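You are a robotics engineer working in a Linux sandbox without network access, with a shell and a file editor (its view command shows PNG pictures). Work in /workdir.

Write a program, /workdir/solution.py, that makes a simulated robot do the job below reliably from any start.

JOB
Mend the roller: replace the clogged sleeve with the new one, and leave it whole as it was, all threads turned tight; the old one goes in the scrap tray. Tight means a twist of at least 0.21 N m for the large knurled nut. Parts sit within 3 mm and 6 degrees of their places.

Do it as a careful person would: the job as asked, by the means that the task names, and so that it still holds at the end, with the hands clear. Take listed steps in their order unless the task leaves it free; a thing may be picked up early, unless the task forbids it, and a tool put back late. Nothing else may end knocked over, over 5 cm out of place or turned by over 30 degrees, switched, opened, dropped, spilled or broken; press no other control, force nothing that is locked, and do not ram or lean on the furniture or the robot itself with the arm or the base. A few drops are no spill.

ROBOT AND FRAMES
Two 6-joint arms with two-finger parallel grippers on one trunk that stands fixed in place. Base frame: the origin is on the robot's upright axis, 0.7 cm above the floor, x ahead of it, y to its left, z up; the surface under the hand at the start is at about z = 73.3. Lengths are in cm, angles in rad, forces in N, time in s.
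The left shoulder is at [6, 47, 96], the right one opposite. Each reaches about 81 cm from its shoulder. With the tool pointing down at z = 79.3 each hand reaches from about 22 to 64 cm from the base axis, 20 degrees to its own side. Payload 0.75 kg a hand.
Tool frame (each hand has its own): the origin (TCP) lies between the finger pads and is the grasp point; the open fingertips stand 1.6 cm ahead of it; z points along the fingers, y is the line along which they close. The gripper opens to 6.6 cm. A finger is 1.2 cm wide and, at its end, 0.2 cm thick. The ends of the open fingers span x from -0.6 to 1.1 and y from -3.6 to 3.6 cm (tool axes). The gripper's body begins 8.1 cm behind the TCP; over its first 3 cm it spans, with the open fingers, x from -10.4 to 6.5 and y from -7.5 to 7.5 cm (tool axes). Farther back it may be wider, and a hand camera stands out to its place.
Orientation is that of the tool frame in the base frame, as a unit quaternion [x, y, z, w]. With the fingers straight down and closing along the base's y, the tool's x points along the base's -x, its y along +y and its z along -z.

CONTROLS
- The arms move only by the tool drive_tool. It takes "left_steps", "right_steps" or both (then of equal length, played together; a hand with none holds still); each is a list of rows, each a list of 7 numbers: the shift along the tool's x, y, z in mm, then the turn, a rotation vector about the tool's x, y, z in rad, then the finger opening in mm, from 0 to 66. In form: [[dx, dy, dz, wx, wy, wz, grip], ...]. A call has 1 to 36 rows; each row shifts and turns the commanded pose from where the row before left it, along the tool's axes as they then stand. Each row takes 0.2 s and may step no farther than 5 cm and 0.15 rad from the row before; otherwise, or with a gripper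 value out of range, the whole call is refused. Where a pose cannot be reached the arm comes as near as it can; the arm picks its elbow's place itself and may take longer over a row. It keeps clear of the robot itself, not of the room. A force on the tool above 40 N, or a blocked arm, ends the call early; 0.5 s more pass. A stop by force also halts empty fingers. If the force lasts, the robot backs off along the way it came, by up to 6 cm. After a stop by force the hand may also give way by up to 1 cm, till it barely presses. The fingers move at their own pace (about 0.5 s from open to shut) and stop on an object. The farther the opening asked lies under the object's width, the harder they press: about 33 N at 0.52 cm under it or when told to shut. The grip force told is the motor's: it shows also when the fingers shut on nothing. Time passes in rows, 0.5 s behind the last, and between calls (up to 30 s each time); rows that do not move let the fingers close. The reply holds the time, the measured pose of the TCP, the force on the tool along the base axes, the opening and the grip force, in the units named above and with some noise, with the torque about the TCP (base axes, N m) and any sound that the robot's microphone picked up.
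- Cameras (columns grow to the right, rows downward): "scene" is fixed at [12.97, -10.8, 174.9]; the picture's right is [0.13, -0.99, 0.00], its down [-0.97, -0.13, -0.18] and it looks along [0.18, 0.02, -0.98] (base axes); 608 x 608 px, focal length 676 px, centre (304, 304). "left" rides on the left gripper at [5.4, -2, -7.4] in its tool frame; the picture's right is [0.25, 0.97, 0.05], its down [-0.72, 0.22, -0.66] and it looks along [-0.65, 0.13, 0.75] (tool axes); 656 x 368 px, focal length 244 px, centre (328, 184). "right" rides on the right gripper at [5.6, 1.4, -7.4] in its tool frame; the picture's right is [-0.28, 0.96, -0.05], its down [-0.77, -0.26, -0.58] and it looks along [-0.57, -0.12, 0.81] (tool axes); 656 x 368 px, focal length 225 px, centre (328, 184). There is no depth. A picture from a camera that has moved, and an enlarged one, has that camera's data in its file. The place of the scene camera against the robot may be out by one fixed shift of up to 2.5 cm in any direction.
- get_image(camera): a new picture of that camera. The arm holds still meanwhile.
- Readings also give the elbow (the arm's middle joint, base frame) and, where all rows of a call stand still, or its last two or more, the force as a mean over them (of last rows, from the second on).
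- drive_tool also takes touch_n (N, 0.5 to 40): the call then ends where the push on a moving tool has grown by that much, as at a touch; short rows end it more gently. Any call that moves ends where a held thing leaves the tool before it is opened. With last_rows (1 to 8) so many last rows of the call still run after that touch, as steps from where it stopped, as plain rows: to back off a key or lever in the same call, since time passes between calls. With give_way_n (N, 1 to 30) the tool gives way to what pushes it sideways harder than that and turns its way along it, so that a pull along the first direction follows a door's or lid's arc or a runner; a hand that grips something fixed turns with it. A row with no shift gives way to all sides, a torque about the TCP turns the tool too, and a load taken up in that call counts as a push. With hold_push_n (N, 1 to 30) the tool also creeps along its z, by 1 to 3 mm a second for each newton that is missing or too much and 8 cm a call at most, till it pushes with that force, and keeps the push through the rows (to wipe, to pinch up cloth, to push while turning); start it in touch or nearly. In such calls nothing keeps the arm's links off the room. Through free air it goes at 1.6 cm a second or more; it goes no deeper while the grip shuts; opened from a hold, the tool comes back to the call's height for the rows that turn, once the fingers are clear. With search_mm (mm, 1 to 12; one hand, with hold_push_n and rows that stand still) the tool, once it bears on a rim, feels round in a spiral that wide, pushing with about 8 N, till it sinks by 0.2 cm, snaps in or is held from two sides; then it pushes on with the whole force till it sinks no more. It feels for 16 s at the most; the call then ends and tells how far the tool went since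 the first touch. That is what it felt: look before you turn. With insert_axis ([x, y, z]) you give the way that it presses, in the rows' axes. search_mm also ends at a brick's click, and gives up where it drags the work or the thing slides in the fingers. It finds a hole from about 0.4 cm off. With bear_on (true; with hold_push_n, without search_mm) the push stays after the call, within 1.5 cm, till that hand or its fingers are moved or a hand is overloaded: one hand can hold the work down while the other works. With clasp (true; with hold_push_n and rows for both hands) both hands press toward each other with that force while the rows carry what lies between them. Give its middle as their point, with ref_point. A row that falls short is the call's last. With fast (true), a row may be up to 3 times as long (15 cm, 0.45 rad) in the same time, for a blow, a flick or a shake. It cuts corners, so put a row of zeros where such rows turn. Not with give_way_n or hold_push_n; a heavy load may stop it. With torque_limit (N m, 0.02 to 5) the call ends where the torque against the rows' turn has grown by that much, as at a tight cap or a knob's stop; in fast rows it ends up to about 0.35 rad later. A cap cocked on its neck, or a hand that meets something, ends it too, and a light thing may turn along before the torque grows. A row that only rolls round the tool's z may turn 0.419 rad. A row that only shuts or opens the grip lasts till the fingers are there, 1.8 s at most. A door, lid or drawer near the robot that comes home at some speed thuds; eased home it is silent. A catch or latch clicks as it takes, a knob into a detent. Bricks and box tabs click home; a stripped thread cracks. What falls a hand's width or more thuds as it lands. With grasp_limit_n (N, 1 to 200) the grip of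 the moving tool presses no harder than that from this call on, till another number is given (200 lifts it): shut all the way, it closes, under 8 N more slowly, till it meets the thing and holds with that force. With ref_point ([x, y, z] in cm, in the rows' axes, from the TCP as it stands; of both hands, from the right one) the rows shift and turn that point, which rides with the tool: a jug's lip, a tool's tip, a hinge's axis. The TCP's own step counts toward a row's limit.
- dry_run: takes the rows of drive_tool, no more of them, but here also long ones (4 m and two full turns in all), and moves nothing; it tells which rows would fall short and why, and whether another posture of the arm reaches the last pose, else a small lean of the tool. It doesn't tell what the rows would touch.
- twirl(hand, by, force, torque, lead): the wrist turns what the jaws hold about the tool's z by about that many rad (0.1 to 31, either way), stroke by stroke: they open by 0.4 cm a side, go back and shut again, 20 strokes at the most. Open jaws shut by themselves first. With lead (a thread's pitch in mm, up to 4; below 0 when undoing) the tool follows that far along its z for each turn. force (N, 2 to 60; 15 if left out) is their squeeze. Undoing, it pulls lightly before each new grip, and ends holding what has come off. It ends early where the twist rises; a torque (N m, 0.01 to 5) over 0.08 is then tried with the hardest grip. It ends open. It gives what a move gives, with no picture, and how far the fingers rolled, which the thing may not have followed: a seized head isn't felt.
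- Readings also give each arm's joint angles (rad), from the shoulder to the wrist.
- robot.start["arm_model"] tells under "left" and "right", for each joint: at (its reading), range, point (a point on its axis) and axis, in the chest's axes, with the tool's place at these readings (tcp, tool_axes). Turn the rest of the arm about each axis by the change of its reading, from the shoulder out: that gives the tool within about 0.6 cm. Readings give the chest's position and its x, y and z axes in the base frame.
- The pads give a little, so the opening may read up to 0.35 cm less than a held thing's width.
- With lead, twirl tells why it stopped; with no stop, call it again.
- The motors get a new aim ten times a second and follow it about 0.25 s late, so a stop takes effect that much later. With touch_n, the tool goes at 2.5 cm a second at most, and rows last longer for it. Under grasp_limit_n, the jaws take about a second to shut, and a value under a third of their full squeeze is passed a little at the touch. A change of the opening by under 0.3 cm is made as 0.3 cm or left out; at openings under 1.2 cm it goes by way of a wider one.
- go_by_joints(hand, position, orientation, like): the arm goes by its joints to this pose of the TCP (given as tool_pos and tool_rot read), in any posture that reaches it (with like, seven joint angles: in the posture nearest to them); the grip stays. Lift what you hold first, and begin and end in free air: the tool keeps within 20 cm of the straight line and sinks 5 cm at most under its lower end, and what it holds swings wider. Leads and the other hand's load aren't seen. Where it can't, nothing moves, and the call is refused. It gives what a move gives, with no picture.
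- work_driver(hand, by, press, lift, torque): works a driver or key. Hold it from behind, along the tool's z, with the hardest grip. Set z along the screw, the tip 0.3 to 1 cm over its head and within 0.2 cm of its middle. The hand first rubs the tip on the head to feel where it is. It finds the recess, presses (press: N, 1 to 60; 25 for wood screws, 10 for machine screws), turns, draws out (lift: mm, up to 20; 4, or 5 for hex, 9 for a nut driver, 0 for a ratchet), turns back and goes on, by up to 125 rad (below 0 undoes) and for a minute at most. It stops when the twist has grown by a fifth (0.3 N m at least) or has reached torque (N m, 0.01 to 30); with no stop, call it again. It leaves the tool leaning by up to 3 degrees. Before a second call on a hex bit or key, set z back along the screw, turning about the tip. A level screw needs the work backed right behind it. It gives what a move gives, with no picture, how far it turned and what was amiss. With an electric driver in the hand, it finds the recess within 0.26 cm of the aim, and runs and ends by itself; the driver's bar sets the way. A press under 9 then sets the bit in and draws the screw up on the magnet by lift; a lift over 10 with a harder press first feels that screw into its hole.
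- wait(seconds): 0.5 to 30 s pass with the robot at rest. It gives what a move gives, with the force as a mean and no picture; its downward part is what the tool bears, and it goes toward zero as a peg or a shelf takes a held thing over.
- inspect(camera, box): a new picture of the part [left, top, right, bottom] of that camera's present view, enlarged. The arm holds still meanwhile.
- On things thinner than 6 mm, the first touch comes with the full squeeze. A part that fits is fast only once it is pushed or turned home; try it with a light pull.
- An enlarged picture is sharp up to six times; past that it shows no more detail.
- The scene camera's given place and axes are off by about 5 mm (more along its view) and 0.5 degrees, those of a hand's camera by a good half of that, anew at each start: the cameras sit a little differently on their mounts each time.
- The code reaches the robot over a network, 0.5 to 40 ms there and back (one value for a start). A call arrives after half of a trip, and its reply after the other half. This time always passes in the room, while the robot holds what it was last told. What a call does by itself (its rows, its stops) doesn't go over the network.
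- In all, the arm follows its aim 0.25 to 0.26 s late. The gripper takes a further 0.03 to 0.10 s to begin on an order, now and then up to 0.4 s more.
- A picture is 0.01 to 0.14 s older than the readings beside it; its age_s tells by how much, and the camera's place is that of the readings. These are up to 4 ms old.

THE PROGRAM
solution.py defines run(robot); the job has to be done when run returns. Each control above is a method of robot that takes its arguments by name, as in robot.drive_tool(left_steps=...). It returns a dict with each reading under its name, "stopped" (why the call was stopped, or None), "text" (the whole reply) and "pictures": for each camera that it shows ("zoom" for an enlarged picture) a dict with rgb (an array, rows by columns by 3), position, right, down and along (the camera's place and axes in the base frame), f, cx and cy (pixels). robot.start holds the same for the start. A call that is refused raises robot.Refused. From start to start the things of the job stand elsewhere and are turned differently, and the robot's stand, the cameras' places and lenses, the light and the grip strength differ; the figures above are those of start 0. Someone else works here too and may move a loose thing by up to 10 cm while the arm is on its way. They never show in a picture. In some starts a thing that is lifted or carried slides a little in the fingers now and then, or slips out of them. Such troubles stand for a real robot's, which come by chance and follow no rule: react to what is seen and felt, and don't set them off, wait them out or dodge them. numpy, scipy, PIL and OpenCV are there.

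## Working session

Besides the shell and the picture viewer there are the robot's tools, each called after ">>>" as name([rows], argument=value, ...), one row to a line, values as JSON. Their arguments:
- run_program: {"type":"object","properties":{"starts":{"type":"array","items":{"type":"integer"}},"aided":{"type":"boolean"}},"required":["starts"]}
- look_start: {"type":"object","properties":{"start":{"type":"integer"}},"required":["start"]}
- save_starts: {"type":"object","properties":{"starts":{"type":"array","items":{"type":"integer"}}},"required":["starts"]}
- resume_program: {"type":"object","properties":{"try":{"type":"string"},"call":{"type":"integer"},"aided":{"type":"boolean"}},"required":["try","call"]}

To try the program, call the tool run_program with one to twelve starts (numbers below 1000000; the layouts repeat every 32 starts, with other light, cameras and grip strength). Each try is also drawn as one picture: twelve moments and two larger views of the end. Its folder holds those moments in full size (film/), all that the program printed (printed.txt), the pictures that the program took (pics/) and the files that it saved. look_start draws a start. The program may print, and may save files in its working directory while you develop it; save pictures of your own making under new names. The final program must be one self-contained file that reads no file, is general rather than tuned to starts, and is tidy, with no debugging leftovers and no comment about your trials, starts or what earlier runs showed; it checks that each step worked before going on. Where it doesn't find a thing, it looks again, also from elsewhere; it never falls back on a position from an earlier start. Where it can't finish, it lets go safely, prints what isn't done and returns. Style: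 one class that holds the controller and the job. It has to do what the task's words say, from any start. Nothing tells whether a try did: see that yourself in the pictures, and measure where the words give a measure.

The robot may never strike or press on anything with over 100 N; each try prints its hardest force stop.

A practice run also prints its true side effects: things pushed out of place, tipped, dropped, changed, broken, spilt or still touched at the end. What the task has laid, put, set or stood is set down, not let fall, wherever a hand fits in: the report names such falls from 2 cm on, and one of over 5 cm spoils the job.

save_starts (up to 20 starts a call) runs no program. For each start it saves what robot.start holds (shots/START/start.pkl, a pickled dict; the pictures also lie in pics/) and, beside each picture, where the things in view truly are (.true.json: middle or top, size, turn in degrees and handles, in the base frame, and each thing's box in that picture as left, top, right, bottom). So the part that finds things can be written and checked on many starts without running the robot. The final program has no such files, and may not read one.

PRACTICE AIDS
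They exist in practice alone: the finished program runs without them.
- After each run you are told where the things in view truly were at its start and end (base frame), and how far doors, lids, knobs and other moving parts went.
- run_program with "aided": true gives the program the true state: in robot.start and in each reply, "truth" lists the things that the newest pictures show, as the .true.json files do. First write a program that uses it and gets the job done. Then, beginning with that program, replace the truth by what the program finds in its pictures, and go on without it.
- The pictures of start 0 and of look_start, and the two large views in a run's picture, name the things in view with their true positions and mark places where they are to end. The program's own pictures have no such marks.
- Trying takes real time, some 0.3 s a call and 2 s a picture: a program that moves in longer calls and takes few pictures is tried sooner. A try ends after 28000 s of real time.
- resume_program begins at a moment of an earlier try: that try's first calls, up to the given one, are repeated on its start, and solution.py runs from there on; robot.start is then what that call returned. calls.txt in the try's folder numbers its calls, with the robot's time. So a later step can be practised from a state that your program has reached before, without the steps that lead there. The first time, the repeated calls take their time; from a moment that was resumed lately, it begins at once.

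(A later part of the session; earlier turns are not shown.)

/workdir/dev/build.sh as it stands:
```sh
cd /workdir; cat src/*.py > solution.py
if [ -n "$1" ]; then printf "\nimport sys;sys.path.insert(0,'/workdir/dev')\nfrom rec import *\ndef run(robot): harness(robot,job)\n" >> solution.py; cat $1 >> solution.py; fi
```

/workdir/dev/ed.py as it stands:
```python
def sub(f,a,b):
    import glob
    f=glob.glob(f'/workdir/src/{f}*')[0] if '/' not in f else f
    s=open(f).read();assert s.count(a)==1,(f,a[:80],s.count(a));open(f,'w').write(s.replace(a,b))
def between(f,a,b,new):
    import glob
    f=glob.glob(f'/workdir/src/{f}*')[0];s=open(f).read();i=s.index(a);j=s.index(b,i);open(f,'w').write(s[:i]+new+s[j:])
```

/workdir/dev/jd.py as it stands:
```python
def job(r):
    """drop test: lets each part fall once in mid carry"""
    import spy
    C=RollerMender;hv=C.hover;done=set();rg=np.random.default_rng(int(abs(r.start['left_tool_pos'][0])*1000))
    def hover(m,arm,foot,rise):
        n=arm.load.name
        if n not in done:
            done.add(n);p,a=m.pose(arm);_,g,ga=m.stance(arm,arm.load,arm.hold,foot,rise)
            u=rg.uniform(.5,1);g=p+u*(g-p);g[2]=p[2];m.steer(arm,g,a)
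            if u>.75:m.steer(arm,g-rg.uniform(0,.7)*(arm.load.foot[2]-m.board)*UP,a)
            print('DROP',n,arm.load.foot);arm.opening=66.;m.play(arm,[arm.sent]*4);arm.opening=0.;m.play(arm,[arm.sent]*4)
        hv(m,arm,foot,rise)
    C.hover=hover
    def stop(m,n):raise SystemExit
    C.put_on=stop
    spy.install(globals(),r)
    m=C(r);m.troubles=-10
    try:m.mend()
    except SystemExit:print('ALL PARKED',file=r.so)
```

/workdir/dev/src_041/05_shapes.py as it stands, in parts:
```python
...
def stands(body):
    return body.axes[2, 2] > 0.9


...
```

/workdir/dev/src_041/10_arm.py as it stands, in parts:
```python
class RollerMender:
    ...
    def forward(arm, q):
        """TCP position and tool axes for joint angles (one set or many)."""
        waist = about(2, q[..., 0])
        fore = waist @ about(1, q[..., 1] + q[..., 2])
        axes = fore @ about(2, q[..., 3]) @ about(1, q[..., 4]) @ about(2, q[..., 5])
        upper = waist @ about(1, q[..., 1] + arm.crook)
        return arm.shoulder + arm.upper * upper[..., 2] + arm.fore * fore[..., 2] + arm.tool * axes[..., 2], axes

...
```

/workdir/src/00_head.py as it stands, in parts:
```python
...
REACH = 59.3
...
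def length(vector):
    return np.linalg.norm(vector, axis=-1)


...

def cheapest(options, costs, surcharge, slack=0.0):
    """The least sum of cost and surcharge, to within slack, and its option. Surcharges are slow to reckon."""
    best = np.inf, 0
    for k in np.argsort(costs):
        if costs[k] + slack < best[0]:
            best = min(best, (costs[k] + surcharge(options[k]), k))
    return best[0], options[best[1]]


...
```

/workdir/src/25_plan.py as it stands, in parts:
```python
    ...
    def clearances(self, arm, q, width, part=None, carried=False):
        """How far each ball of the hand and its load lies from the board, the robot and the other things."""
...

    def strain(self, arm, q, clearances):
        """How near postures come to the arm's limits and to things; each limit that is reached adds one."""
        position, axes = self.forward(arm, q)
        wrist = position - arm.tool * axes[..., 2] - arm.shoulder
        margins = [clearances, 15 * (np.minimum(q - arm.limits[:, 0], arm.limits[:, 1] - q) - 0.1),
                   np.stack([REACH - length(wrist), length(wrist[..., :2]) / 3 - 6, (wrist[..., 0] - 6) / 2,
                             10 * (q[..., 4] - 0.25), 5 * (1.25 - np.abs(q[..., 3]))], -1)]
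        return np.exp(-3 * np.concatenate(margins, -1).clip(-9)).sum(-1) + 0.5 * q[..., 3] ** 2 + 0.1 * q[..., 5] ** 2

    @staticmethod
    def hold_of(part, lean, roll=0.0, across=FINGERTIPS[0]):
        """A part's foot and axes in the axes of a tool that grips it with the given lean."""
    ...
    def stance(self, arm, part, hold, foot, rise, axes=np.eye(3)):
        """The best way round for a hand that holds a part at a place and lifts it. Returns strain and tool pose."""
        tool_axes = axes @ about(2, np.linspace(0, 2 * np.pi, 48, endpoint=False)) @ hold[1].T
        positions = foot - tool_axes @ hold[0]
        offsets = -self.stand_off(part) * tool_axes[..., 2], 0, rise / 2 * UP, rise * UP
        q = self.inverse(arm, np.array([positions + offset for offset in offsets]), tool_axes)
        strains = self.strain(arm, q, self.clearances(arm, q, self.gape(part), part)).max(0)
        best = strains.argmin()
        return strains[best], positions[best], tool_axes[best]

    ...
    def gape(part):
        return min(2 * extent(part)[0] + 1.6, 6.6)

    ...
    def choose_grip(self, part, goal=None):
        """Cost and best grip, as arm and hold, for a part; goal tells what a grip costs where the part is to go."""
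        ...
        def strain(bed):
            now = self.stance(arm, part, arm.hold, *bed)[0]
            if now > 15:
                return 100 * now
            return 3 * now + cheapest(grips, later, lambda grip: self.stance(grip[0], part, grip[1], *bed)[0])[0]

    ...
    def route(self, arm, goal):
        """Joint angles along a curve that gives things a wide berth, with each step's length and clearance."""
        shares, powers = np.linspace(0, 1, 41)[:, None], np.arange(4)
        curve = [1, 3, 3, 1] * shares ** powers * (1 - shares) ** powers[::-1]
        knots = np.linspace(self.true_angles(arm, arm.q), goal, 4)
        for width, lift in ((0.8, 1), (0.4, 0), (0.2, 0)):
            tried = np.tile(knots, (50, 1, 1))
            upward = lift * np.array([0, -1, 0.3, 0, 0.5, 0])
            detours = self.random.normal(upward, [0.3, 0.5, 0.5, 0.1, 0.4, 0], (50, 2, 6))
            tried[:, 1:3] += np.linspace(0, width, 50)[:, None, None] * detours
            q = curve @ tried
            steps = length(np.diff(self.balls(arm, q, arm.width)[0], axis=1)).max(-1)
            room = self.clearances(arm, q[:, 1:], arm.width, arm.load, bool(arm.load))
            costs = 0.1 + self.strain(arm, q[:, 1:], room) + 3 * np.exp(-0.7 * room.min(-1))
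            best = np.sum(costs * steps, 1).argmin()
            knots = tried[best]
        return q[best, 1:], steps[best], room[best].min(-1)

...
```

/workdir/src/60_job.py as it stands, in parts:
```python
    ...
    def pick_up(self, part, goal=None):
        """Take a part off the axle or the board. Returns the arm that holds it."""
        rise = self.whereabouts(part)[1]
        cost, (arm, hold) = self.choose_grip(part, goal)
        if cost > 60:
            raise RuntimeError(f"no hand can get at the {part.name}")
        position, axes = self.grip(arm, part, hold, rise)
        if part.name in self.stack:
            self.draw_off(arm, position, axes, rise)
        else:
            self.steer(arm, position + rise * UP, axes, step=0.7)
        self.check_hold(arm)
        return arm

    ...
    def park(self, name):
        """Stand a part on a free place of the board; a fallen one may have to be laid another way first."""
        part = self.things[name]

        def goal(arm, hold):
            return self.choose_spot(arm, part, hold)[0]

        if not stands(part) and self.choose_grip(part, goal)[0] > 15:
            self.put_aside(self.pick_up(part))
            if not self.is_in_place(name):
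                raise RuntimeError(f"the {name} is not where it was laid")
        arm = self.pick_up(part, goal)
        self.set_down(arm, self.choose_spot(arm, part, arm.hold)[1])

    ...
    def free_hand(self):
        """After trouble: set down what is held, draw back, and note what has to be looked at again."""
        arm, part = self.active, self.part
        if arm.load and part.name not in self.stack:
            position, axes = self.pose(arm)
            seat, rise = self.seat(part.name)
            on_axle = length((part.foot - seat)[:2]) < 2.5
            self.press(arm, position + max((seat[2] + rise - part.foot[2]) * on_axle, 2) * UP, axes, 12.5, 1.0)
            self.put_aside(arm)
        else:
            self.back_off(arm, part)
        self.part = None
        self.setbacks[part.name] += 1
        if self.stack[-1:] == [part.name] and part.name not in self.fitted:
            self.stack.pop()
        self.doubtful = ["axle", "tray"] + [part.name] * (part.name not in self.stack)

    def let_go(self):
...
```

```bash
cd /workdir/dev; export OMP_NUM_THREADS=1 OPENBLAS_NUM_THREADS=1; grep -n "self.strain(" ../src/*.py; python3 - <<'E'
from ed import *
sub('00','''def cheapest(''','''def nearness(margins):
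    """A sum that grows by one for each margin that is used up, and steeply beyond."""
    return np.exp(-3 * margins.clip(-9)).sum(-1)


def cheapest(''')
between('25','    def strain(self','    @staticmethod\n    def hold_of','''    def strain(self, arm, q):
        """How near postures come to the arm's limits."""
        position, axes = self.forward(arm, q)
        wrist = position - arm.tool * axes[..., 2] - arm.shoulder
        joints = 15 * (np.minimum(q - arm.limits[:, 0], arm.limits[:, 1] - q) - 0.1)
        singular = np.stack([REACH - length(wrist), length(wrist[..., :2]) / 3 - 6, (wrist[..., 0] - 6) / 2,
                             10 * (q[..., 4] - 0.25), 5 * (1.25 - np.abs(q[..., 3]))], -1)
        return nearness(joints) + nearness(singular) + 0.5 * q[..., 3] ** 2 + 0.1 * q[..., 5] ** 2

''')
sub('25','''        strains = self.strain(arm, q, self.clearances(arm, q, self.gape(part), part)).max(0)
        best = strains.argmin()
        return strains[best], positions[best], tool_axes[best]''','''        strains = self.strain(arm, q)
        in_reach = strains.max(0) < 1000
        strains[:, in_reach] += nearness(self.clearances(arm, q[:, in_reach], self.gape(part), part))
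        best = strains.max(0).argmin()
        return strains[:, best].max(), positions[best], tool_axes[best]''')
sub('25','''self.strain(arm, q[:, 1:], room) + 3''','''self.strain(arm, q[:, 1:]) + nearness(room) + 3''')
E
grep -n "self.strain(" ../src/*.py; cat off.py | head -30
```

```text
../src/25_plan.py:52:        strains = self.strain(arm, q, self.clearances(arm, q, self.gape(part), part)).max(0)
../src/25_plan.py:124:            costs = 0.1 + self.strain(arm, q[:, 1:], room) + 3 * np.exp(-0.7 * room.min(-1))
../src/25_plan.py:52:        strains = self.strain(arm, q)
../src/25_plan.py:126:            costs = 0.1 + self.strain(arm, q[:, 1:]) + nearness(room) + 3 * np.exp(-0.7 * room.min(-1))
import pickle,types,glob,sys,time
sys.path.insert(0,'/workdir/dev')
from rec import load
exec(compile(''.join(open(f).read() for f in sorted(glob.glob('/workdir/src/*.py'))),'/workdir/solution.py','exec'))
def truth(L,upto=None):
    T={}
    for n,k,d in L[:upto]:
        for t in d.get('truth') or []:
            nm=t['name']
            if nm=='blue end disc' and t['tilt']<20 and 78.5<t['centre'][2]<82.5: nm='lower disc'
            T[nm]=t
    return T
def views(run):
    L=load(run);m=RollerMender(types.SimpleNamespace(start=L[0][2]));V=[]
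    for i,(n,k,d) in enumerate(L):
        if 'left_tool_pos' in d:m.read(d)
        if n in('get_image','inspect') and k['camera']!='scene':
            V.append(m.make_view(m.arms[k['camera']=='right'],next(iter(d['pictures'].values()))));V[-1].i=i;V[-1].zoom=n=='inspect'
    return m,V,L
def mont(ims,cols,fn='/workdir/dev/m.png',sc=1):
    h=max(i.shape[0] for i in ims);w=max(i.shape[1] for i in ims);W=np.zeros((h*-(-len(ims)//cols),w*cols,3),np.uint8)
    for k,i in enumerate(ims): W[h*(k//cols):,w*(k%cols):][:i.shape[0],:i.shape[1]]=i if i.ndim==3 else i[...,None]
    cv2.imwrite(fn,cv2.resize(W,None,fx=sc,fy=sc,interpolation=cv2.INTER_AREA)[...,::-1])
def gam(im,g=.55): return (255*(im/255.)**g).astype(np.uint8)
def calibrated(r):
    m,V,L=views(r);m.table,A=pickle.load(open(f'/workdir/runs/{r}/cal.pkl','rb'))
    for a,x in zip(m.arms,A):a.flaws,a.camera_shift,a.camera_turn=x
    m.locate_views(V);return m,V,L
def draw(m,v,bodies,size=300,g=.7,crop=True,pad=1.25):
    P=m.outline_in_sight(v,bodies)[0]
```

```bash
cd /workdir/dev; export OMP_NUM_THREADS=1 OPENBLAS_NUM_THREADS=1; (timeout 500 python3 c15.py 3 flip 50 > a.txt;  timeout 70 python3 c15.py 5 up 60 >> a.txt) & timeout 560 python3 c15.py 3 lie 36 > b.txt; wait; cat a.txt; echo; cat b.txt
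```

```text
039_start111 disc [28.51  8.22] [2111.   15.    3.    3.]
flip 19 two-step 19 >15 1 >60 0 time mean 10.3 max 22.6
up 59 two-step 0 >15 0 >60 0 time mean 0.1 max 0.2

lie 36 two-step 14 >15 0 >60 0 time mean 13.6 max 32.3
```

```bash
cd /workdir/dev; python3 - <<'E'
from ed import *
sub('/workdir/dev/jd.py','def hover(m,arm,foot,rise):','def hover(m,arm,foot,rise,axes=np.eye(3)):')
sub('/workdir/dev/jd.py','        hv(m,arm,foot,rise)','        return hv(m,arm,foot,rise,axes)')
E
cat spy.py; sh build.sh dev/jd.py; python3 -m py_compile ../solution.py
```

```text
import numpy as np,pickle,copy,types,os
def short(x):
    if isinstance(x,types.SimpleNamespace):return getattr(x,'name','view')
    if isinstance(x,np.ndarray):return str(x.round(2)) if x.ndim==1 and len(x)<7 else ''
    if isinstance(x,(float,np.floating)):return '%.2f'%x
    if isinstance(x,(list,tuple)):return '('+' '.join(filter(None,map(short,x[:3])))+')'
    if isinstance(x,dict):return str(x.get('stopped') or '')
    return '' if x is None else str(x)
def install(G,r):
    C=G['RollerMender'];depth=[0];r.fits=[];r.states={}
    def wrap(n,head=False,extra=None):
        if not hasattr(C,n):return
        f=getattr(C,n)
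        def g(m,*a,**k):
            i=len(r.log);A=' '.join(filter(None,map(short,a)));pad=' '*depth[0]
            if head:print(f'{pad}>{n} {A} #{i} t{r.t}')
            pre=extra and extra(m,*a,**k)
            depth[0]+=1
            try:o=f(m,*a,**k)
            except Exception as e:print(f'{pad}{n} RAISED {e}');r.so.write(f'{n}: {e} #{len(r.log)-1}\n'*(depth[0]==1));isinstance(e,RuntimeError) or __import__('traceback').print_exc(file=__import__('sys').stdout);raise
            finally:depth[0]-=1
            if not head:print(f'{pad}{n} {A} ={short(o)} #{i}+{len(r.log)-i}',pre() if pre else '')
            return o
        setattr(C,n,g)
    for n in 'look_over measure_roller park scrap put_on unscrew screw_on twist_home free_hand locate search recognise is_on_axle lay_ready push_home'.split():wrap(n,True)
    def pos(m,arm,p,axes,*a,**k):return lambda:'e%s F%s w%.2f'%(((m.pose(arm)[0]-p)*10).round(1),arm.force.round(0),arm.width)
    wrap('settle',extra=pos);wrap('press',extra=pos)
    wrap('shut_fingers',extra=lambda m,arm,*a:lambda:'w%.2f %.0fN'%(arm.width,arm.squeeze))
    wrap('roll',extra=lambda m,arm,*a,**k:lambda:'q%.2f T%.2f w%.2f'%(arm.q[5],arm.twist,arm.width))
    def hold(m,arm,*a,**k):
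        h=arm.hold;return lambda:'d%s tilt%s'%(((arm.hold[0]-h[0])*10).round(1),np.degrees(G['turn_vector'](arm.hold[1]@h[1].T)).round(1))
    wrap('check_hold',extra=hold)
    def acc(m,merit,bodies,*a,**k):
        b=bodies[0];o=m.things.get(b.name);s='d%s'%((b.foot-o.foot)*10).round(1) if o else str(b.foot)
        return lambda:s+' s%.3f'%b.size[2]
    wrap('accept',extra=acc)
    for n in 'choose_grip choose_spot comes_up'.split():wrap(n)
    f=C.fit
    def fit(m,views,bodies,*a,**k):
        o=f(m,views,bodies,*a,**k)
        if len(views)<3 or len(a[0])>1 and len(views)<8:r.fits.append(dict(views=[getattr(v,'i',0) for v in views],bodies=[copy.copy(b) for b in bodies],things={n:copy.copy(b) for n,b in m.things.items()},merit=o))
        return o
    C.fit=fit
    sn=C.snap
    def snap(m,*a,**k):
        v=sn(m,*a,**k);v.i=len(r.log)-1;r.cal=(m.table,[(x.flaws,x.camera_shift,x.camera_turn) for x in m.arms]);r.states[v.i]=dict(things={n:copy.copy(b) for n,b in m.things.items()},stack=list(m.stack),board=m.board,load=v.arm.load and v.arm.load.name);return v
    C.snap=snap
    r.keep={}
    def keep(m):
        r.keep[len(r.log)-1]=(r.t,pickle.dumps({k:v for k,v in vars(m).items() if k not in('robot','overview')}))
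        r.keep['views']=[dict(vars(v),blurred={},arm=v.arm.name) for v in m.overview]
    ns=C.next_step
    def next_step(m):
        keep(m)
        try:return ns(m)
        except Exception:keep(m);raise
    C.next_step=next_step
def resume(m,r):
    import glob
    st=r.start
    for f in sorted(glob.glob('/workdir/runs/*/keep.pkl'))[::-1]:
        K=pickle.load(open(f,'rb'));V=K.pop('views',[])
        for i,(t,s) in K.items():
            if abs(t-st['t'])<25:
                v=pickle.loads(s)
                if all(np.abs(a.q-b.q).max()<0.01 for a,b in zip(v['arms'],m.arms)):vars(m).update(v);m.overview=[types.SimpleNamespace(**dict(w,arm=m.arms[w['arm']=='right'])) for w in V];print('resumed',f,i);return True
    raise SystemExit('no state')
def again(C,r,run,i):
    L=pickle.load(open(f'/workdir/runs/{run}/log.pkl','rb'));r.start=L[0][2];r.log[0]=L[0];r.t=0;m=C(r)
    K=pickle.load(open(f'/workdir/runs/{run}/keep.pkl','rb'));V=K.pop('views');vars(m).update(pickle.loads(K[i][1]))
    m.overview=[types.SimpleNamespace(**dict(w,arm=m.arms[w['arm']=='right'])) for w in V];return m
```

>>> run_program(starts=[143,111,104,117,122,125], aided=true)

```text
start 143: the program ran to its end; ended at 803 s after 653 calls; force stops 0; side effects: rl worn was dropped, not set down; picture: runs/044_start143/film.png
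truly, at the start (base frame, cm): blue end disc middle [39.1, -0.3, 80.9], turned -81.0 degrees; new sleeve middle [45.1, -21.4, 80.8], turned -49.0 degrees; blue end disc middle [39.1, -0.3, 91.1], turned -81.0 degrees; steel bush middle [39.1, -0.3, 92.9], turned -81.0 degrees; large knurled nut middle [39.1, -0.3, 94.7], turned 174.0 degrees; black tip cap middle [39.1, -0.3, 97.0], turned -81.0 degrees; clogged sleeve middle [39.1, -0.3, 86.0], turned -81.0 degrees; scrap top [30.1, -16.7, 76.0], turned 99.0 degrees; scrap tray middle [30.1, -16.7, 76.7], turned 99.0 degrees; paint roller frame middle [37.8, 7.7, 86.3], turned -81.0 degrees; roller job board middle [36.4, 0.5, 75.1], turned -86.0 degrees
truly, at the end (base frame, cm): blue end disc middle [39.0, -0.5, 80.9], turned -82.0 degrees; new sleeve middle [45.1, -21.4, 80.8], turned -49.0 degrees; blue end disc middle [27.0, 7.7, 76.7], turned -79.0 degrees; steel bush middle [32.5, 1.9, 76.2], turned -84.0 degrees; large knurled nut middle [41.7, -7.1, 76.6], turned 158.0 degrees; black tip cap middle [32.5, -1.2, 76.6], turned -80.0 degrees; clogged sleeve middle [31.2, -14.1, 81.2], turned -82.0 degrees; scrap top [30.1, -16.7, 76.0], turned 99.0 degrees; scrap tray middle [30.1, -16.7, 76.7], turned 99.0 degrees; roller job board middle [36.3, 0.5, 75.1], turned -86.0 degrees; paint roller frame middle [37.7, 7.5, 86.3], turned -81.0 degrees
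park: the cap slipped out of the fingers #108
park: the nut slipped out of the fingers #298
park: the bush slipped out of the fingers #401
park: the disc slipped out of the fingers #507
scrap: the old sleeve slipped out of the fingers #603
ALL PARKED

start 111: the program ran to its end; ended at 831 s after 667 calls; force stops 0; side effects: rl worn was dropped, not set down; picture: runs/044_start111/film.png
truly, at the start (base frame, cm): blue end disc middle [39.1, -0.3, 80.9], turned -81.0 degrees; new sleeve middle [45.1, -21.4, 80.8], turned -49.0 degrees; blue end disc middle [39.1, -0.3, 91.1], turned -81.0 degrees; steel bush middle [39.1, -0.3, 92.9], turned -81.0 degrees; large knurled nut middle [39.1, -0.3, 94.7], turned 174.0 degrees; black tip cap middle [39.1, -0.3, 97.0], turned -81.0 degrees; clogged sleeve middle [39.1, -0.3, 86.0], turned -81.0 degrees; scrap top [30.1, -16.7, 76.0], turned 99.0 degrees; paint roller frame middle [37.8, 7.7, 86.3], turned -81.0 degrees; scrap tray middle [30.1, -16.7, 76.7], turned 99.0 degrees; roller job board middle [36.4, 0.5, 75.1], turned -86.0 degrees
truly, at the end (base frame, cm): blue end disc middle [39.0, -0.3, 80.9], turned -81.0 degrees; new sleeve middle [45.1, -21.4, 80.8], turned -49.0 degrees; blue end disc middle [39.7, -9.8, 76.7], turned -70.0 degrees; steel bush middle [29.8, 2.8, 76.2], turned -73.0 degrees; large knurled nut middle [39.9, -6.0, 76.6], turned 160.0 degrees; black tip cap middle [29.0, -4.0, 76.6], turned -79.0 degrees; clogged sleeve middle [30.5, -15.5, 81.2], turned -81.0 degrees; scrap top [30.1, -16.7, 76.0], turned 99.0 degrees; scrap tray middle [30.1, -16.7, 76.7], turned 99.0 degrees; roller job board middle [36.4, 0.5, 75.1], turned -86.0 degrees; paint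 roller frame middle [37.8, 7.7, 86.3], turned -81.0 degrees
park: the cap slipped out of the fingers #91
park: the nut slipped out of the fingers #298
park: the bush slipped out of the fingers #401
park: the disc slipped out of the fingers #500
scrap: the old sleeve slipped out of the fingers #619
ALL PARKED

start 104: the program ran to its end; ended at 1627 s after 1302 calls; force stops 0; side effects: none; picture: runs/044_start104/film.png
truly, at the start (base frame, cm): blue end disc middle [37.2, 1.3, 80.8], turned -88.0 degrees; new sleeve middle [43.4, -23.2, 80.7], turned -2.0 degrees; blue end disc middle [37.2, 1.3, 90.6], turned -88.0 degrees; steel bush middle [37.2, 1.3, 92.4], turned -88.0 degrees; large knurled nut middle [37.2, 1.3, 94.2], turned -105.0 degrees; black tip cap middle [37.2, 1.3, 96.3], turned -88.0 degrees; clogged sleeve middle [37.2, 1.3, 85.7], turned -88.0 degrees; scrap top [30.0, -14.7, 76.0], turned 165.0 degrees; paint roller frame middle [36.9, 9.2, 86.0], turned -88.0 degrees; scrap tray middle [30.0, -14.7, 76.8], turned 165.0 degrees; roller job board middle [32.1, -2.0, 75.2], turned -93.0 degrees
truly, at the end (base frame, cm): blue end disc middle [37.2, 2.0, 80.8], turned -88.0 degrees; new sleeve middle [43.6, -22.9, 80.7], turned -5.0 degrees; blue end disc middle [37.2, 2.0, 90.6], turned -88.0 degrees; steel bush middle [19.4, 3.8, 76.6], turned -9.0 degrees; large knurled nut middle [31.0, -0.9, 76.6], turned -133.0 degrees; black tip cap middle [39.4, -4.4, 76.6], turned 129.0 degrees; clogged sleeve middle [37.2, 2.0, 85.7], turned -88.0 degrees; scrap top [30.0, -14.4, 76.0], turned 165.0 degrees
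park: the cap slipped out of the fingers #95
park: the right hand is held up #251
park: the right hand is held up #333
park: the right hand is held up #427
park: the right hand is held up #520
park: the right hand is held up #612
park: the right hand is held up #708
park: the right hand is held up #802
park: the nut slipped out of the fingers #1057
park: the bush slipped out of the fingers #1159
park: no hand can get at the bush #1299
park: no hand can get at the bush #1299
park: no hand can get at the bush #1299
park: no hand can get at the bush #1299
park: no hand can get at the bush #1299
park: no hand can get at the bush #1299
park: no hand can get at the bush #1299
park: no hand can get at the bush #1299
park: no hand can get at the bush #1299
park: no hand can get at the bush #1299
park: no hand can get at the bush #1299
park: no hand can get at the bush #1299

start 117: the program ran to its end; ended at 973 s after 757 calls; force stops 0; side effects: rl worn was dropped, not set down; picture: runs/044_start117/film.png
truly, at the start (base frame, cm): blue end disc middle [39.8, 0.7, 78.8], turned -99.0 degrees; new sleeve middle [41.3, -30.7, 78.7], turned -36.0 degrees; blue end disc middle [39.8, 0.7, 88.3], turned -99.0 degrees; steel bush middle [39.8, 0.7, 89.9], turned -99.0 degrees; large knurled nut middle [39.8, 0.7, 91.5], turned -99.0 degrees; black tip cap middle [39.8, 0.7, 93.8], turned -99.0 degrees; clogged sleeve middle [39.8, 0.7, 83.6], turned -99.0 degrees; scrap top [26.5, -19.3, 74.3], turned -91.0 degrees; scrap tray middle [26.5, -19.3, 75.0], turned -91.0 degrees; paint roller frame middle [41.0, 8.1, 83.8], turned -99.0 degrees; roller job board middle [34.7, -1.2, 73.5], turned -96.0 degrees
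truly, at the end (base frame, cm): blue end disc middle [38.5, 0.8, 78.8], turned -104.0 degrees; new sleeve middle [41.3, -30.7, 78.7], turned -36.0 degrees; blue end disc middle [33.0, 8.0, 75.0], turned -103.0 degrees; steel bush middle [32.9, -3.7, 74.5], turned -103.0 degrees; large knurled nut middle [39.4, -10.2, 74.9], turned -167.0 degrees; black tip cap middle [23.1, 15.2, 74.7], turned -168.0 degrees; clogged sleeve middle [20.4, -0.9, 76.4], turned -7.0 degrees; scrap top [26.5, -19.3, 74.3], turned -91.0 degrees
park: the cap slipped out of the fingers #94
park: the nut slipped out of the fingers #308
park: the bush slipped out of the fingers #404
park: the disc slipped out of the fingers #510
scrap: the old sleeve slipped out of the fingers #619
scrap: no hand can get at the old sleeve #754
scrap: no hand can get at the old sleeve #754
scrap: no hand can get at the old sleeve #754
scrap: no hand can get at the old sleeve #754
scrap: no hand can get at the old sleeve #754
scrap: no hand can get at the old sleeve #754
scrap: no hand can get at the old sleeve #754
scrap: no hand can get at the old sleeve #754
scrap: no hand can get at the old sleeve #754
scrap: no hand can get at the old sleeve #754
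scrap: no hand can get at the old sleeve #754
scrap: no hand can get at the old sleeve #754
scrap: no hand can get at the old sleeve #754
scrap: no hand can get at the old sleeve #754
scrap: no hand can get at the old sleeve #754
scrap: no hand can get at the old sleeve #754
scrap: no hand can get at the old sleeve #754

start 122: the program ran to its end; ended at 318 s after 239 calls; force stops 0; side effects: none; picture: runs/044_start122/film.png
truly, at the start (base frame, cm): blue end disc middle [40.6, 0.9, 79.5], turned -91.0 degrees; new sleeve middle [44.0, -25.2, 79.4], turned 154.0 degrees; blue end disc middle [40.6, 0.9, 89.9], turned -91.0 degrees; steel bush middle [40.6, 0.9, 91.7], turned -91.0 degrees; large knurled nut middle [40.6, 0.9, 93.4], turned -91.0 degrees; black tip cap middle [40.6, 0.9, 95.8], turned -91.0 degrees; clogged sleeve middle [40.6, 0.9, 84.7], turned -91.0 degrees; scrap top [25.2, -22.6, 74.5], turned 91.0 degrees; paint roller frame middle [40.7, 9.1, 84.9], turned -91.0 degrees; scrap tray middle [25.2, -22.6, 75.2], turned 91.0 degrees; roller job board middle [34.9, -2.8, 73.6], turned -96.0 degrees
truly, at the end (base frame, cm): blue end disc middle [40.4, 0.9, 79.5], turned -91.0 degrees; new sleeve middle [44.0, -25.2, 79.4], turned 154.0 degrees; blue end disc middle [40.4, 0.9, 89.9], turned -91.0 degrees; steel bush middle [40.4, 0.9, 91.7], turned -91.0 degrees; large knurled nut middle [40.4, 0.8, 93.4], turned -91.0 degrees; black tip cap middle [38.9, 10.7, 76.3], turned 80.0 degrees; clogged sleeve middle [40.4, 0.9, 84.7], turned -91.0 degrees; scrap top [25.2, -22.6, 74.5], turned 91.0 degrees
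park: the cap slipped out of the fingers #95
park: no hand can get at the cap #236
park: no hand can get at the cap #236
park: no hand can get at the cap #236
park: no hand can get at the cap #236
park: no hand can get at the cap #236
park: no hand can get at the cap #236
park: no hand can get at the cap #236
park: no hand can get at the cap #236
park: no hand can get at the cap #236
park: no hand can get at the cap #236
park: no hand can get at the cap #236
park: no hand can get at the cap #236
park: no hand can get at the cap #236
park: no hand can get at the cap #236
park: no hand can get at the cap #236
park: no hand can get at the cap #236
park: no hand can get at the cap #236
park: no hand can get at the cap #236
park: no hand can get at the cap #236
park: no hand can get at the cap #236
park: no hand can get at the cap #236

start 125: the program ran to its end; ended at 1033 s after 837 calls; force stops 0; side effects: none; picture: runs/044_start125/film.png
truly, at the start (base frame, cm): new sleeve middle [35.8, -13.1, 79.9], turned 164.0 degrees; blue end disc middle [38.3, 4.3, 89.2], turned -89.0 degrees; steel bush middle [38.3, 4.3, 90.8], turned -89.0 degrees; large knurled nut middle [38.3, 4.4, 92.3], turned -89.0 degrees; black tip cap middle [38.3, 4.4, 94.5], turned -89.0 degrees; clogged sleeve middle [38.3, 4.3, 84.6], turned -89.0 degrees; scrap top [25.8, -15.6, 75.7], turned 85.0 degrees; paint roller frame middle [38.2, 11.6, 84.9], turned -89.0 degrees; scrap tray middle [25.8, -15.6, 76.5], turned 85.0 degrees; roller job board middle [34.9, 1.8, 74.8], turned -95.0 degrees; roller leaflet middle [67.8, 9.2, 87.6], turned -84.0 degrees
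truly, at the end (base frame, cm): blue end disc middle [38.2, 4.4, 80.0], turned -89.0 degrees; new sleeve middle [35.8, -13.1, 79.9], turned 164.0 degrees; blue end disc middle [32.1, 9.2, 76.3], turned -89.0 degrees; steel bush middle [30.6, -2.7, 75.8], turned -89.0 degrees; large knurled nut middle [28.1, 5.6, 76.2], turned 139.0 degrees; black tip cap middle [33.0, 1.0, 76.1], turned -88.0 degrees; clogged sleeve middle [25.8, -15.8, 80.4], turned 120.0 degrees; scrap top [25.7, -15.7, 75.7], turned 85.0 degrees; roller job board middle [34.9, 1.8, 74.8], turned -95.0 degrees; paint roller frame middle [38.1, 11.6, 84.9], turned -89.0 degrees; scrap tray middle [25.7, -15.7, 76.5], turned 85.0 degrees
park: the cap slipped out of the fingers #95
park: the nut slipped out of the fingers #308
park: the bush slipped out of the fingers #400
park: the disc slipped out of the fingers #498
scrap: the old sleeve slipped out of the fingers #589
ALL PARKED
```

```bash
cd /workdir; grep -n "DROP\|RAISED\|^>\|choose_grip\|^ >" runs/044_start104/out.txt | cut -c1-150 | sed -n 1,60p
```

```text
1:>look_over  #1 t0.0
6:>measure_roller  #53 t54.8
7: choose_grip cap =(0.29 (left ([0.44 0.   1.85]))) #53+0 
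13:>park cap #69 t107.9
19: choose_grip cap <function RollerMender.park.<locals>.goal at 0x7fd547303c40> =(0.57 (left ([0.45 0.   1.86]))) #69+0 
33:DROP cap [31.34 -1.03 97.78]
35:park RAISED the cap slipped out of the fingers
37:>free_hand  #96 t134.4
38:>locate axle #100 t139.4
40:>locate tray #111 t150.1
42:>locate cap #125 t163.8
43: >is_on_axle cap #125 t163.8
45: >recognise cap [31.33 -1.02 75.24] #141 t182.2
47: >search cap #157 t199.0
50:>park cap #234 t279.1
86: choose_grip cap <function RollerMender.park.<locals>.goal at 0x7fd547303c40> =(9.52 (right ([1.14 0.   1.46]))) #234+0 
122: choose_grip cap <function RollerMender.park.<locals>.goal at 0x7fd547303c40> =(9.52 (right ([1.14 0.   1.46]))) #234+0 
124: settle RAISED the right hand is held up
125:park RAISED the right hand is held up
127:>free_hand  #252 t315.1
128:>locate axle #255 t318.9
130:>locate tray #272 t338.2
132:>locate cap #287 t354.4
133: >is_on_axle cap #287 t354.4
135: >recognise cap [31.69 -3.96 75.24] #302 t372.2
137:>park cap #316 t387.6
174: choose_grip cap <function RollerMender.park.<locals>.goal at 0x7fd547303c40> =(10.27 (right ([1.14 0.   1.46]))) #316+0 
210: choose_grip cap <function RollerMender.park.<locals>.goal at 0x7fd547303c40> =(9.41 (right ([1.14 0.   1.46]))) #316+0 
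212: settle RAISED the right hand is held up
213:park RAISED the right hand is held up
215:>free_hand  #334 t423.3
216:>locate axle #337 t427.0
218:>locate tray #354 t446.2
220:>locate cap #369 t462.4
221: >is_on_axle cap #369 t462.4
223: >recognise cap [31.69 -3.95 75.24] #384 t479.9
225:>park cap #398 t494.8
259: choose_grip cap <function RollerMender.park.<locals>.goal at 0x7fd547303c40> =(9.83 (right ([1.14 0.   1.46]))) #398+0 
291: choose_grip cap <function RollerMender.park.<locals>.goal at 0x7fd547303c40> =(8.64 (right ([1.14 0.   1.46]))) #398+0 
295: settle RAISED the right hand is held up
296:park RAISED the right hand is held up
298:>free_hand  #428 t539.3
299:>locate axle #431 t543.5
301:>locate tray #449 t563.3
303:>locate cap #464 t579.5
304: >is_on_axle cap #464 t579.5
306: >recognise cap [31.7  -3.85 75.24] #479 t596.8
308:>park cap #493 t611.9
344: choose_grip cap <function RollerMender.park.<locals>.goal at 0x7fd547303c40> =(11.57 (right ([1.16 0.   1.42]))) #493+0 
381: choose_grip cap <function RollerMender.park.<locals>.goal at 0x7fd547303c40> =(13.67 (right ([1.14 0.   1.46]))) #493+0 
385: settle RAISED the right hand is held up
386:park RAISED the right hand is held up
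388:>free_hand  #521 t656.1
389:>locate axle #524 t660.2
391:>locate tray #541 t679.5
393:>locate cap #556 t695.9
394: >is_on_axle cap #556 t695.9
396: >recognise cap [31.73 -3.82 75.24] #571 t713.3
398:>park cap #585 t728.3
429: choose_grip cap <function RollerMender.park.<locals>.goal at 0x7fd547303c40> =(10.70 (right ([1.14 0.   1.46]))) #585+0 
```

```bash
cd /workdir; grep -v choose_spot runs/044_start104/out.txt | grep -A7 "^>park cap" | cut -c1-170 | sed -n 10,90p | sed 's/<function.*>//'; sed -n 236,256p runs/044_start104/calls.txt | cut -c1-200; cat dev/seg.py
```

```text
>park cap #234 t279.1
 choose_grip cap  =(9.52 (right ([1.14 0.   1.46]))) #234+0 
 choose_grip cap  =(9.52 (right ([1.14 0.   1.46]))) #234+0 
 accept 0.50 (cap) 0.18 =True #242+0 d[ 0.2 -0.3 -1. ] s1.017
 settle RAISED the right hand is held up
park RAISED the right hand is held up
Trouble: the right hand is held up.
>free_hand  #252 t315.1
--
>park cap #316 t387.6
 choose_grip cap  =(10.27 (right ([1.14 0.   1.46]))) #316+0 
 choose_grip cap  =(9.41 (right ([1.14 0.   1.46]))) #316+0 
 accept 0.50 (cap) 0.18 =True #324+0 d[ 0.3 -0.4 -0.5] s1.017
 settle RAISED the right hand is held up
park RAISED the right hand is held up
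Trouble: the right hand is held up.
>free_hand  #334 t423.3
--
>park cap #398 t494.8
 choose_grip cap  =(9.83 (right ([1.14 0.   1.46]))) #398+0 
 choose_grip cap  =(8.64 (right ([1.14 0.   1.46]))) #398+0 
 accept 0.51 (cap) 0.18 =True #406+0 d[ 0.1 -0.2 -1. ] s1.017
 settle right [33.13 -5.15 78.04] 0.15 = #406+12 e[ 4.3 -1.3  4. ] F[ -2. -11.  19.] w6.43
 accept 0.51 (cap) 0.18 =True #420+0 d[ 0.2  0.5 -0.1] s1.017
 settle RAISED the right hand is held up
park RAISED the right hand is held up
--
>park cap #493 t611.9
 choose_grip cap  =(11.57 (right ([1.16 0.   1.42]))) #493+0 
 choose_grip cap  =(13.67 (right ([1.14 0.   1.46]))) #493+0 
 accept 0.50 (cap) 0.18 =True #501+0 d[ 0.2 -0.1 -1. ] s1.017
 settle right [33.14 -5.1  78.04] 0.15 = #501+10 e[ 4.6 -1.6  3.7] F[ -2. -10.  16.] w6.48
 accept 0.51 (cap) 0.18 =True #513+0 d[ 0.3  0.2 -0.2] s1.017
 settle RAISED the right hand is held up
park RAISED the right hand is held up
--
>park cap #585 t728.3
 choose_grip cap  =(10.70 (right ([1.14 0.   1.46]))) #585+0 
 choose_grip cap  =(9.97 (right ([1.14 0.   1.46]))) #585+0 
 accept 0.50 (cap) 0.18 =True #593+0 d[ 0.3 -0.2 -0.9] s1.017
 settle right [33.15 -5.07 78.04] 0.15 = #593+10 e[ 4.7 -1.4  3.3] F[ 2. -6. 15.] w6.46
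 accept 0.51 (cap) 0.18 =True #605+0 d[-0.   0.2 -0.1] s1.017
 settle RAISED the right hand is held up
park RAISED the right hand is held up
--
>park cap #677 t841.5
 choose_grip cap  =(7.72 (right ([1.14 0.   1.46]))) #677+0 
 choose_grip cap  =(8.25 (right ([1.14 0.   1.46]))) #677+0 
 accept 0.50 (cap) 0.18 =True #685+0 d[ 0.1 -0.2 -1.1] s1.017
 settle right [33.15 -5.02 78.04] 0.15 = #685+12 e[ 3.9 -1.1  3.3] F[ 4. -7. 17.] w6.41
 accept 0.50 (cap) 0.18 =True #699+0 d[ 0.3  0.6 -0.1] s1.017
 settle RAISED the right hand is held up
park RAISED the right hand is held up
--
>park cap #772 t949.9
 choose_grip cap  =(10.50 (right ([1.11 0.   1.5 ]))) #772+0 
 choose_grip cap  =(11.81 (right ([1.14 0.   1.46]))) #772+0 
 accept 0.50 (cap) 0.18 =True #780+0 d[ 0.1 -0.2 -0.8] s1.017
 settle right [33.17 -4.98 78.05] 0.15 = #780+11 e[ 4.7 -1.8  2.6] F[ -1. -10.  14.] w6.48
 accept 0.50 (cap) 0.18 =True #793+0 d[ 0.   0.4 -0.2] s1.017
 settle RAISED the right hand is held up
park RAISED the right hand is held up
--
>park cap #867 t1058.2
 choose_grip cap  =(11.02 (right ([1.11 0.   1.5 ]))) #867+0 
 choose_grip cap  =(12.59 (right ([1.14 0.   1.46]))) #867+0 
 accept 0.49 (cap) 0.18 =True #875+0 d[ 0.3 -0.  -0.8] s1.017
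 settle right [33.18 -4.93 78.04] 0.15 = #875+13 e[ 3.4 -0.6  3.4] F[ -4. -10.  13.] w6.55
 accept 0.51 (cap) 0.18 =True #890+0 d[-0.3  0.4 -0.1] s1.017
 settle right [32.26 -4.24 77.24] = #890+12 e[ 3.7 -3.1 -0.3] F[ 6. -2.  2.] w3.38
 press right [32.26 -4.24 76.64] 5 =0.53 #902+3 e[ 4.3 -2.8  5.3] F[ 5. -1. 14.] w3.31
236 302.0 s go_by_joints
237 303.0 s go_by_joints
238 303.8 s go_by_joints
239 304.7 s go_by_joints
240 305.7 s wait
241 305.7 s inspect
242 306.9 s drive_tool
243 307.8 s drive_tool
244 308.7 s drive_tool
245 309.6 s drive_tool
246 310.5 s drive_tool
247 311.4 s drive_tool
248 312.4 s drive_tool
249 313.3 s drive_tool
250 314.2 s drive_tool
251 315.1 s drive_tool
252 316.0 s drive_tool
253 317.9 s drive_tool
254 318.9 s drive_tool
255 319.9 s go_by_joints
256 320.9 s go_by_joints
# seg.py RUN_startS from to [name]: log lines with the true pose of one part
import sys,re,pickle,numpy as np
d='runs/'+sys.argv[1];a,b=int(sys.argv[2]),int(sys.argv[3]);nm=sys.argv[4] if len(sys.argv)>4 else '?'
L=pickle.load(open(d+'/log.pkl','rb'));cur=0;last=None;stops=0
for l in open(d+'/out.txt'):
    l=l.rstrip();m=re.search(r'#(\d+)(?:\+(\d+))?',l)
    if m:cur=int(m[1])+int(m[2] or 0)
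    if not a<=cur<=b or l.startswith(('Trouble','>locate axle','>locate tray')) or '(tray)' in l:continue
    if ' ! ' in l and 'stopped' in l:
        stops+=1
        if stops>3:continue
    T=[(t['centre'],t['tilt']) for t in L[min(cur,len(L))-1][2].get('truth') or [] if nm in t['name'] and not(nm=='disc' and t['tilt']<20 and 78.8<t['centre'][2]<82.5 and len(sys.argv)<6)]
    print(re.sub(r' +',' ',re.sub(r' s[01]\.\d+| t\d+\.\d','',l))[:135],T if T and T!=last else '');last=T or last
```

```bash
cd /workdir/dev; python3 - <<'E'
from ed import *
sub('60','''        if not stands(part) and self.choose_grip(part, goal)[0] > 15:''','''        if not stands(part) and self.choose_grip(part, goal)[0] > self.choose_grip(part)[0] + 4:''')
sub('60','''        if cost > 60:
            raise RuntimeError(f"no hand can get at the {part.name}")''','''        if cost > 60:
            self.doubt(part)
            raise RuntimeError(f"no hand can get at the {part.name}")''')
sub('60','''        self.doubtful = ["axle", "tray"] + [part.name] * (part.name not in self.stack)
''','''        self.doubt(part)

    def doubt(self, part):
        self.doubtful = ["axle", "tray"] + [part.name] * (part.name not in self.stack)
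''')
E
cat ../src/45_find.py | sed -n 100,260p; sh build.sh dev/jd.py
```

```text
        return self.board_rim

    def look_over(self):
        """Calibrate the arms, and find the things of the job and places for setting parts down."""
        self.use(None)
        self.things = {}
        self.overview = views = self.survey(4.0 if self.overview else 0.0)
        if np.median(self.calibrate(views).reshape(2, -1), 1).min() < 15:
            raise RuntimeError("the pictures of the bench do not agree")
        if not all(find(views) for find in (self.find_frame, self.find_board, self.find_sleeve, self.find_tray)):
            raise RuntimeError("the roller, its board, the new sleeve and the tray are not all in sight")
        stand, rim = self.things["stand"], self.board_rim
        self.board = stand.foot[2]
        points = map_grid(self.board)[::13, ::13]
        toward_leaflet = (points - rim.foot) @ rim.axes[:, 1] * np.sign(rim.foot @ rim.axes[:, 1])
        self.spots = points[(inset(rim, points) > 4) & (toward_leaflet < 6) & (distance(stand, points) < 16)]

    # ------------------------------------------------------------------ close looks

    def frame(self):
        return [self.things[name] for name in ["axle", "lower disc", "stand", *self.stack]]

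    def seat(self, name):
        """Where a part's foot belongs, and how far it rises to be clear of the axle."""
        axle = self.things["axle"]
        height = (ROUND[name][2] - ROUND["axle"][2]) * axle.size[2]
        return axle.foot + height * UP, extent(axle)[1] - height + 1.2

    def track(self, views, bodies, least=0.18, **freedom):
        """Fit bodies that are about where they were thought to be."""
        tries = [[copy(body) for body in bodies] for _ in range(3)]
        merits = [self.fit(views, each, (reach, 0.3, 0.2), **freedom) for each, reach in zip(tries, (1.4, 0.8, 0.4))]
        return self.accept(max(merits), tries[np.argmax(merits)], least)

    def observe(self, arm, part):
        """Look closely at a part or at the frame that it sits on."""
        radius, height = extent(part)
        view = self.snap(arm, part.foot + 0.8 * height * part.axes[:, 2], radius + 3)
        if part.name in self.stack and part.name != "nut":
            found = self.track([view], self.frame(), 0.13, shift=0.4)
        else:
            found = self.track([view], [part], shift=0.4, spin=0.1 * (abs(part.axes[2, 2]) < 0.9))
        if not found:
            raise RuntimeError(f"the {part.name} is not where it was")
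        if part.name in self.stack:
            for body in self.frame():
                body.foot = np.r_[part.foot[:2], body.foot[2]]

    def check_hold(self, arm):
        """See how the load sits in the fingers."""
        part = arm.load
        view = self.snap(arm, middle(part), length(extent(part)) + 1.5)
        position, axes = view.tool
        if not self.track([view], [part], 0.15, shift=(0.3, 0.02, 0.5), spin=(0, 0.08, 0), axes=axes):
            raise RuntimeError(f"the {part.name} sits askew in the fingers")
        arm.hold = (part.foot - position) @ axes, axes.T @ part.axes

    # ------------------------------------------------------------------ looking again

    def revisit(self, view, *zoom):
        """Take a new picture from where an earlier one was taken."""
        self.use(view.arm)
        self.travel(view.arm, self.true_angles(view.arm, view.q))
        return self.snap(view.arm, *zoom)

    def in_turn(self, views):
        return sorted(views, key=lambda view: (view.arm is not self.active, view.arm.name))

    def look_at(self, name, point, radius):
        """Enlarged pictures of a place, from three overview postures that lie apart and have it in plain sight."""
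        ring = point + 0.6 * radius * about(2, np.arange(8) * np.pi / 4)[..., 0]
        others = [body for body in self.things.values() if body.name != name and distance(body, point) > 0.5]
        chosen = []

        def hindrance(view):
            pixels = project(view, ring[None]).clip(-9, 9999).astype(np.float32)
            shown = cv2.remap(self.open_pixels(view, 0.04), pixels, None, cv2.INTER_NEAREST)[0] > 0
            for body in others:
                shown &= distance(body, np.linspace(ring, view.place, 30)).min(0) > 0
            repeats = sum(2 * np.exp(-length(view.place - other.place) / 3) for other in chosen)
            return length(point - view.place) / 60 - shown.mean() + repeats

        for _ in range(3):
            chosen.append(min(self.overview, key=hindrance))
        return [self.revisit(view, point, radius) for view in self.in_turn(chosen)]

    @staticmethod
    def resting_poses(part, spot, upright):
        """A part standing near a spot, or else fallen over in all the ways that it can."""
        radius, height = extent(part)
        poses = [(0.0, 0.0)]
        if not upright:
            alike_ends = part.profile[0, 0] == part.profile[-1, 0]
            poses = list(product([np.pi / 2], 1.77 + np.arange(0, 3.1 if alike_ends else 6.2, 0.39)))
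            if part.name in ("disc", "nut"):
                poses += [(np.pi, 0.0), *product([1.0], np.arange(0, 6.2, 0.52))]
        for (tilt, yaw), slide in product(poses, (-3, 0, 3) if height > 3 * radius and not upright else [0]):
            axes = about(2, yaw) @ about(1, tilt)
            body = make_body(part.name, spot + (slide - height / 2) * axes[:, 2], part.size[2], axes)
            body.foot += (spot[2] - lowest(body)) * UP
            yield [body]

    def recognise(self, part, spot):
        """See whether a part rests near a spot, and how."""
        radius, height = extent(part)
        views = self.look_at(part.name, spot + height / 3 * UP, radius + 2 + height / 3)
        found = []
        for upright in (True, False):
            guesses = self.resting_poses(part, spot, upright)
            merit, bodies = self.best_guess(views, guesses, (0.8 + height / 5, 0.6, 0.4), shift=(0.8, 0.8, 0.4),
                                            spin=0.1 * (not upright))
            sunk = self.board - lowest(bodies[0])
            found.append(((merit + 0.02 * upright - 0.07 * max(sunk, 0)) * (abs(sunk) < 1.4), bodies))
        return self.accept(*max(found, key=lambda each: each[0]), 0.23)

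    def is_in_place(self, name):
        """See whether a thing is where it is thought to be."""
        body = self.things[name]
        if name == "tray":
            views = self.look_at(name, body.foot + UP, 10)
            return self.accept(*self.best_guess(views, [[copy(body)]], (1.2, 0.7), shift=(0.5, 0.5, 0.1)), 0.25)
        if name == "axle":
            stand, views = self.things["stand"], self.look_at(name, body.foot + (10 if self.stack else 4) * UP, 9)
            merit, roller = self.best_guess(views, self.rollers([stand.foot]), (1.2, 0.6, 0.4), shift=(0.5, 0.5, 0.1))
            base = np.r_[roller[0].foot[:2], stand.foot[2]]
            return self.accept(merit, roller + [make_body("stand", base, stand.size[2], stand.axes)], 0.12)
        return self.recognise(body, np.r_[middle(body)[:2], self.board])

    def is_on_axle(self, name):
        """See whether a part has slid down the axle."""
        part = self.things[name]
        its_turn = len(self.stack) == (ORDER.index(name) if name in ORDER else 0)
        if not its_turn or distance(self.things["axle"], middle(part)) > 12:
            return False
        guesses = [[make_body(name, self.seat(name)[0] + gap * UP, part.size[2])] for gap in (0, 0.4, 0.8, 1.2)]
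        views = self.look_at(name, middle(*guesses[1]), 3 + extent(part)[1] / 2)
        return self.accept(*self.best_guess(views, guesses, (0.6, 0.4, 0.4), shift=(0.15, 0.15, 0.2)), 0.18)

    def search(self, name):
        """Go over the whole bench again for a thing."""
        earlier = self.in_turn(self.overview)
        views = [self.revisit(view) for view in earlier]
        if name in ("axle", "tray"):
            return self.find_tray(views) if name == "tray" else self.find_frame(views)
        part = self.things[name]
        radius, height = extent(part)
        level = self.board + min(radius, height / 2)
        likeness = self.likeness(views, name, level, earlier)
        for body in self.things.values():
            if body.profile is not None and body.name not in self.doubtful:
                likeness[distance(body, map_grid(level)) < 0.7] = 0
        return any(self.recognise(part, spot) for spot in self.blobs(likeness, radius + 0.2, 5))

    def locate(self, name):
        """Make sure of a thing's place."""
        if name in GRIPS and self.is_on_axle(name):
            self.stack.append(name)
        elif not self.is_in_place(name) and not self.search(name):
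            raise RuntimeError(f"the {name} is nowhere in sight")
        self.doubtful.remove(name)
```

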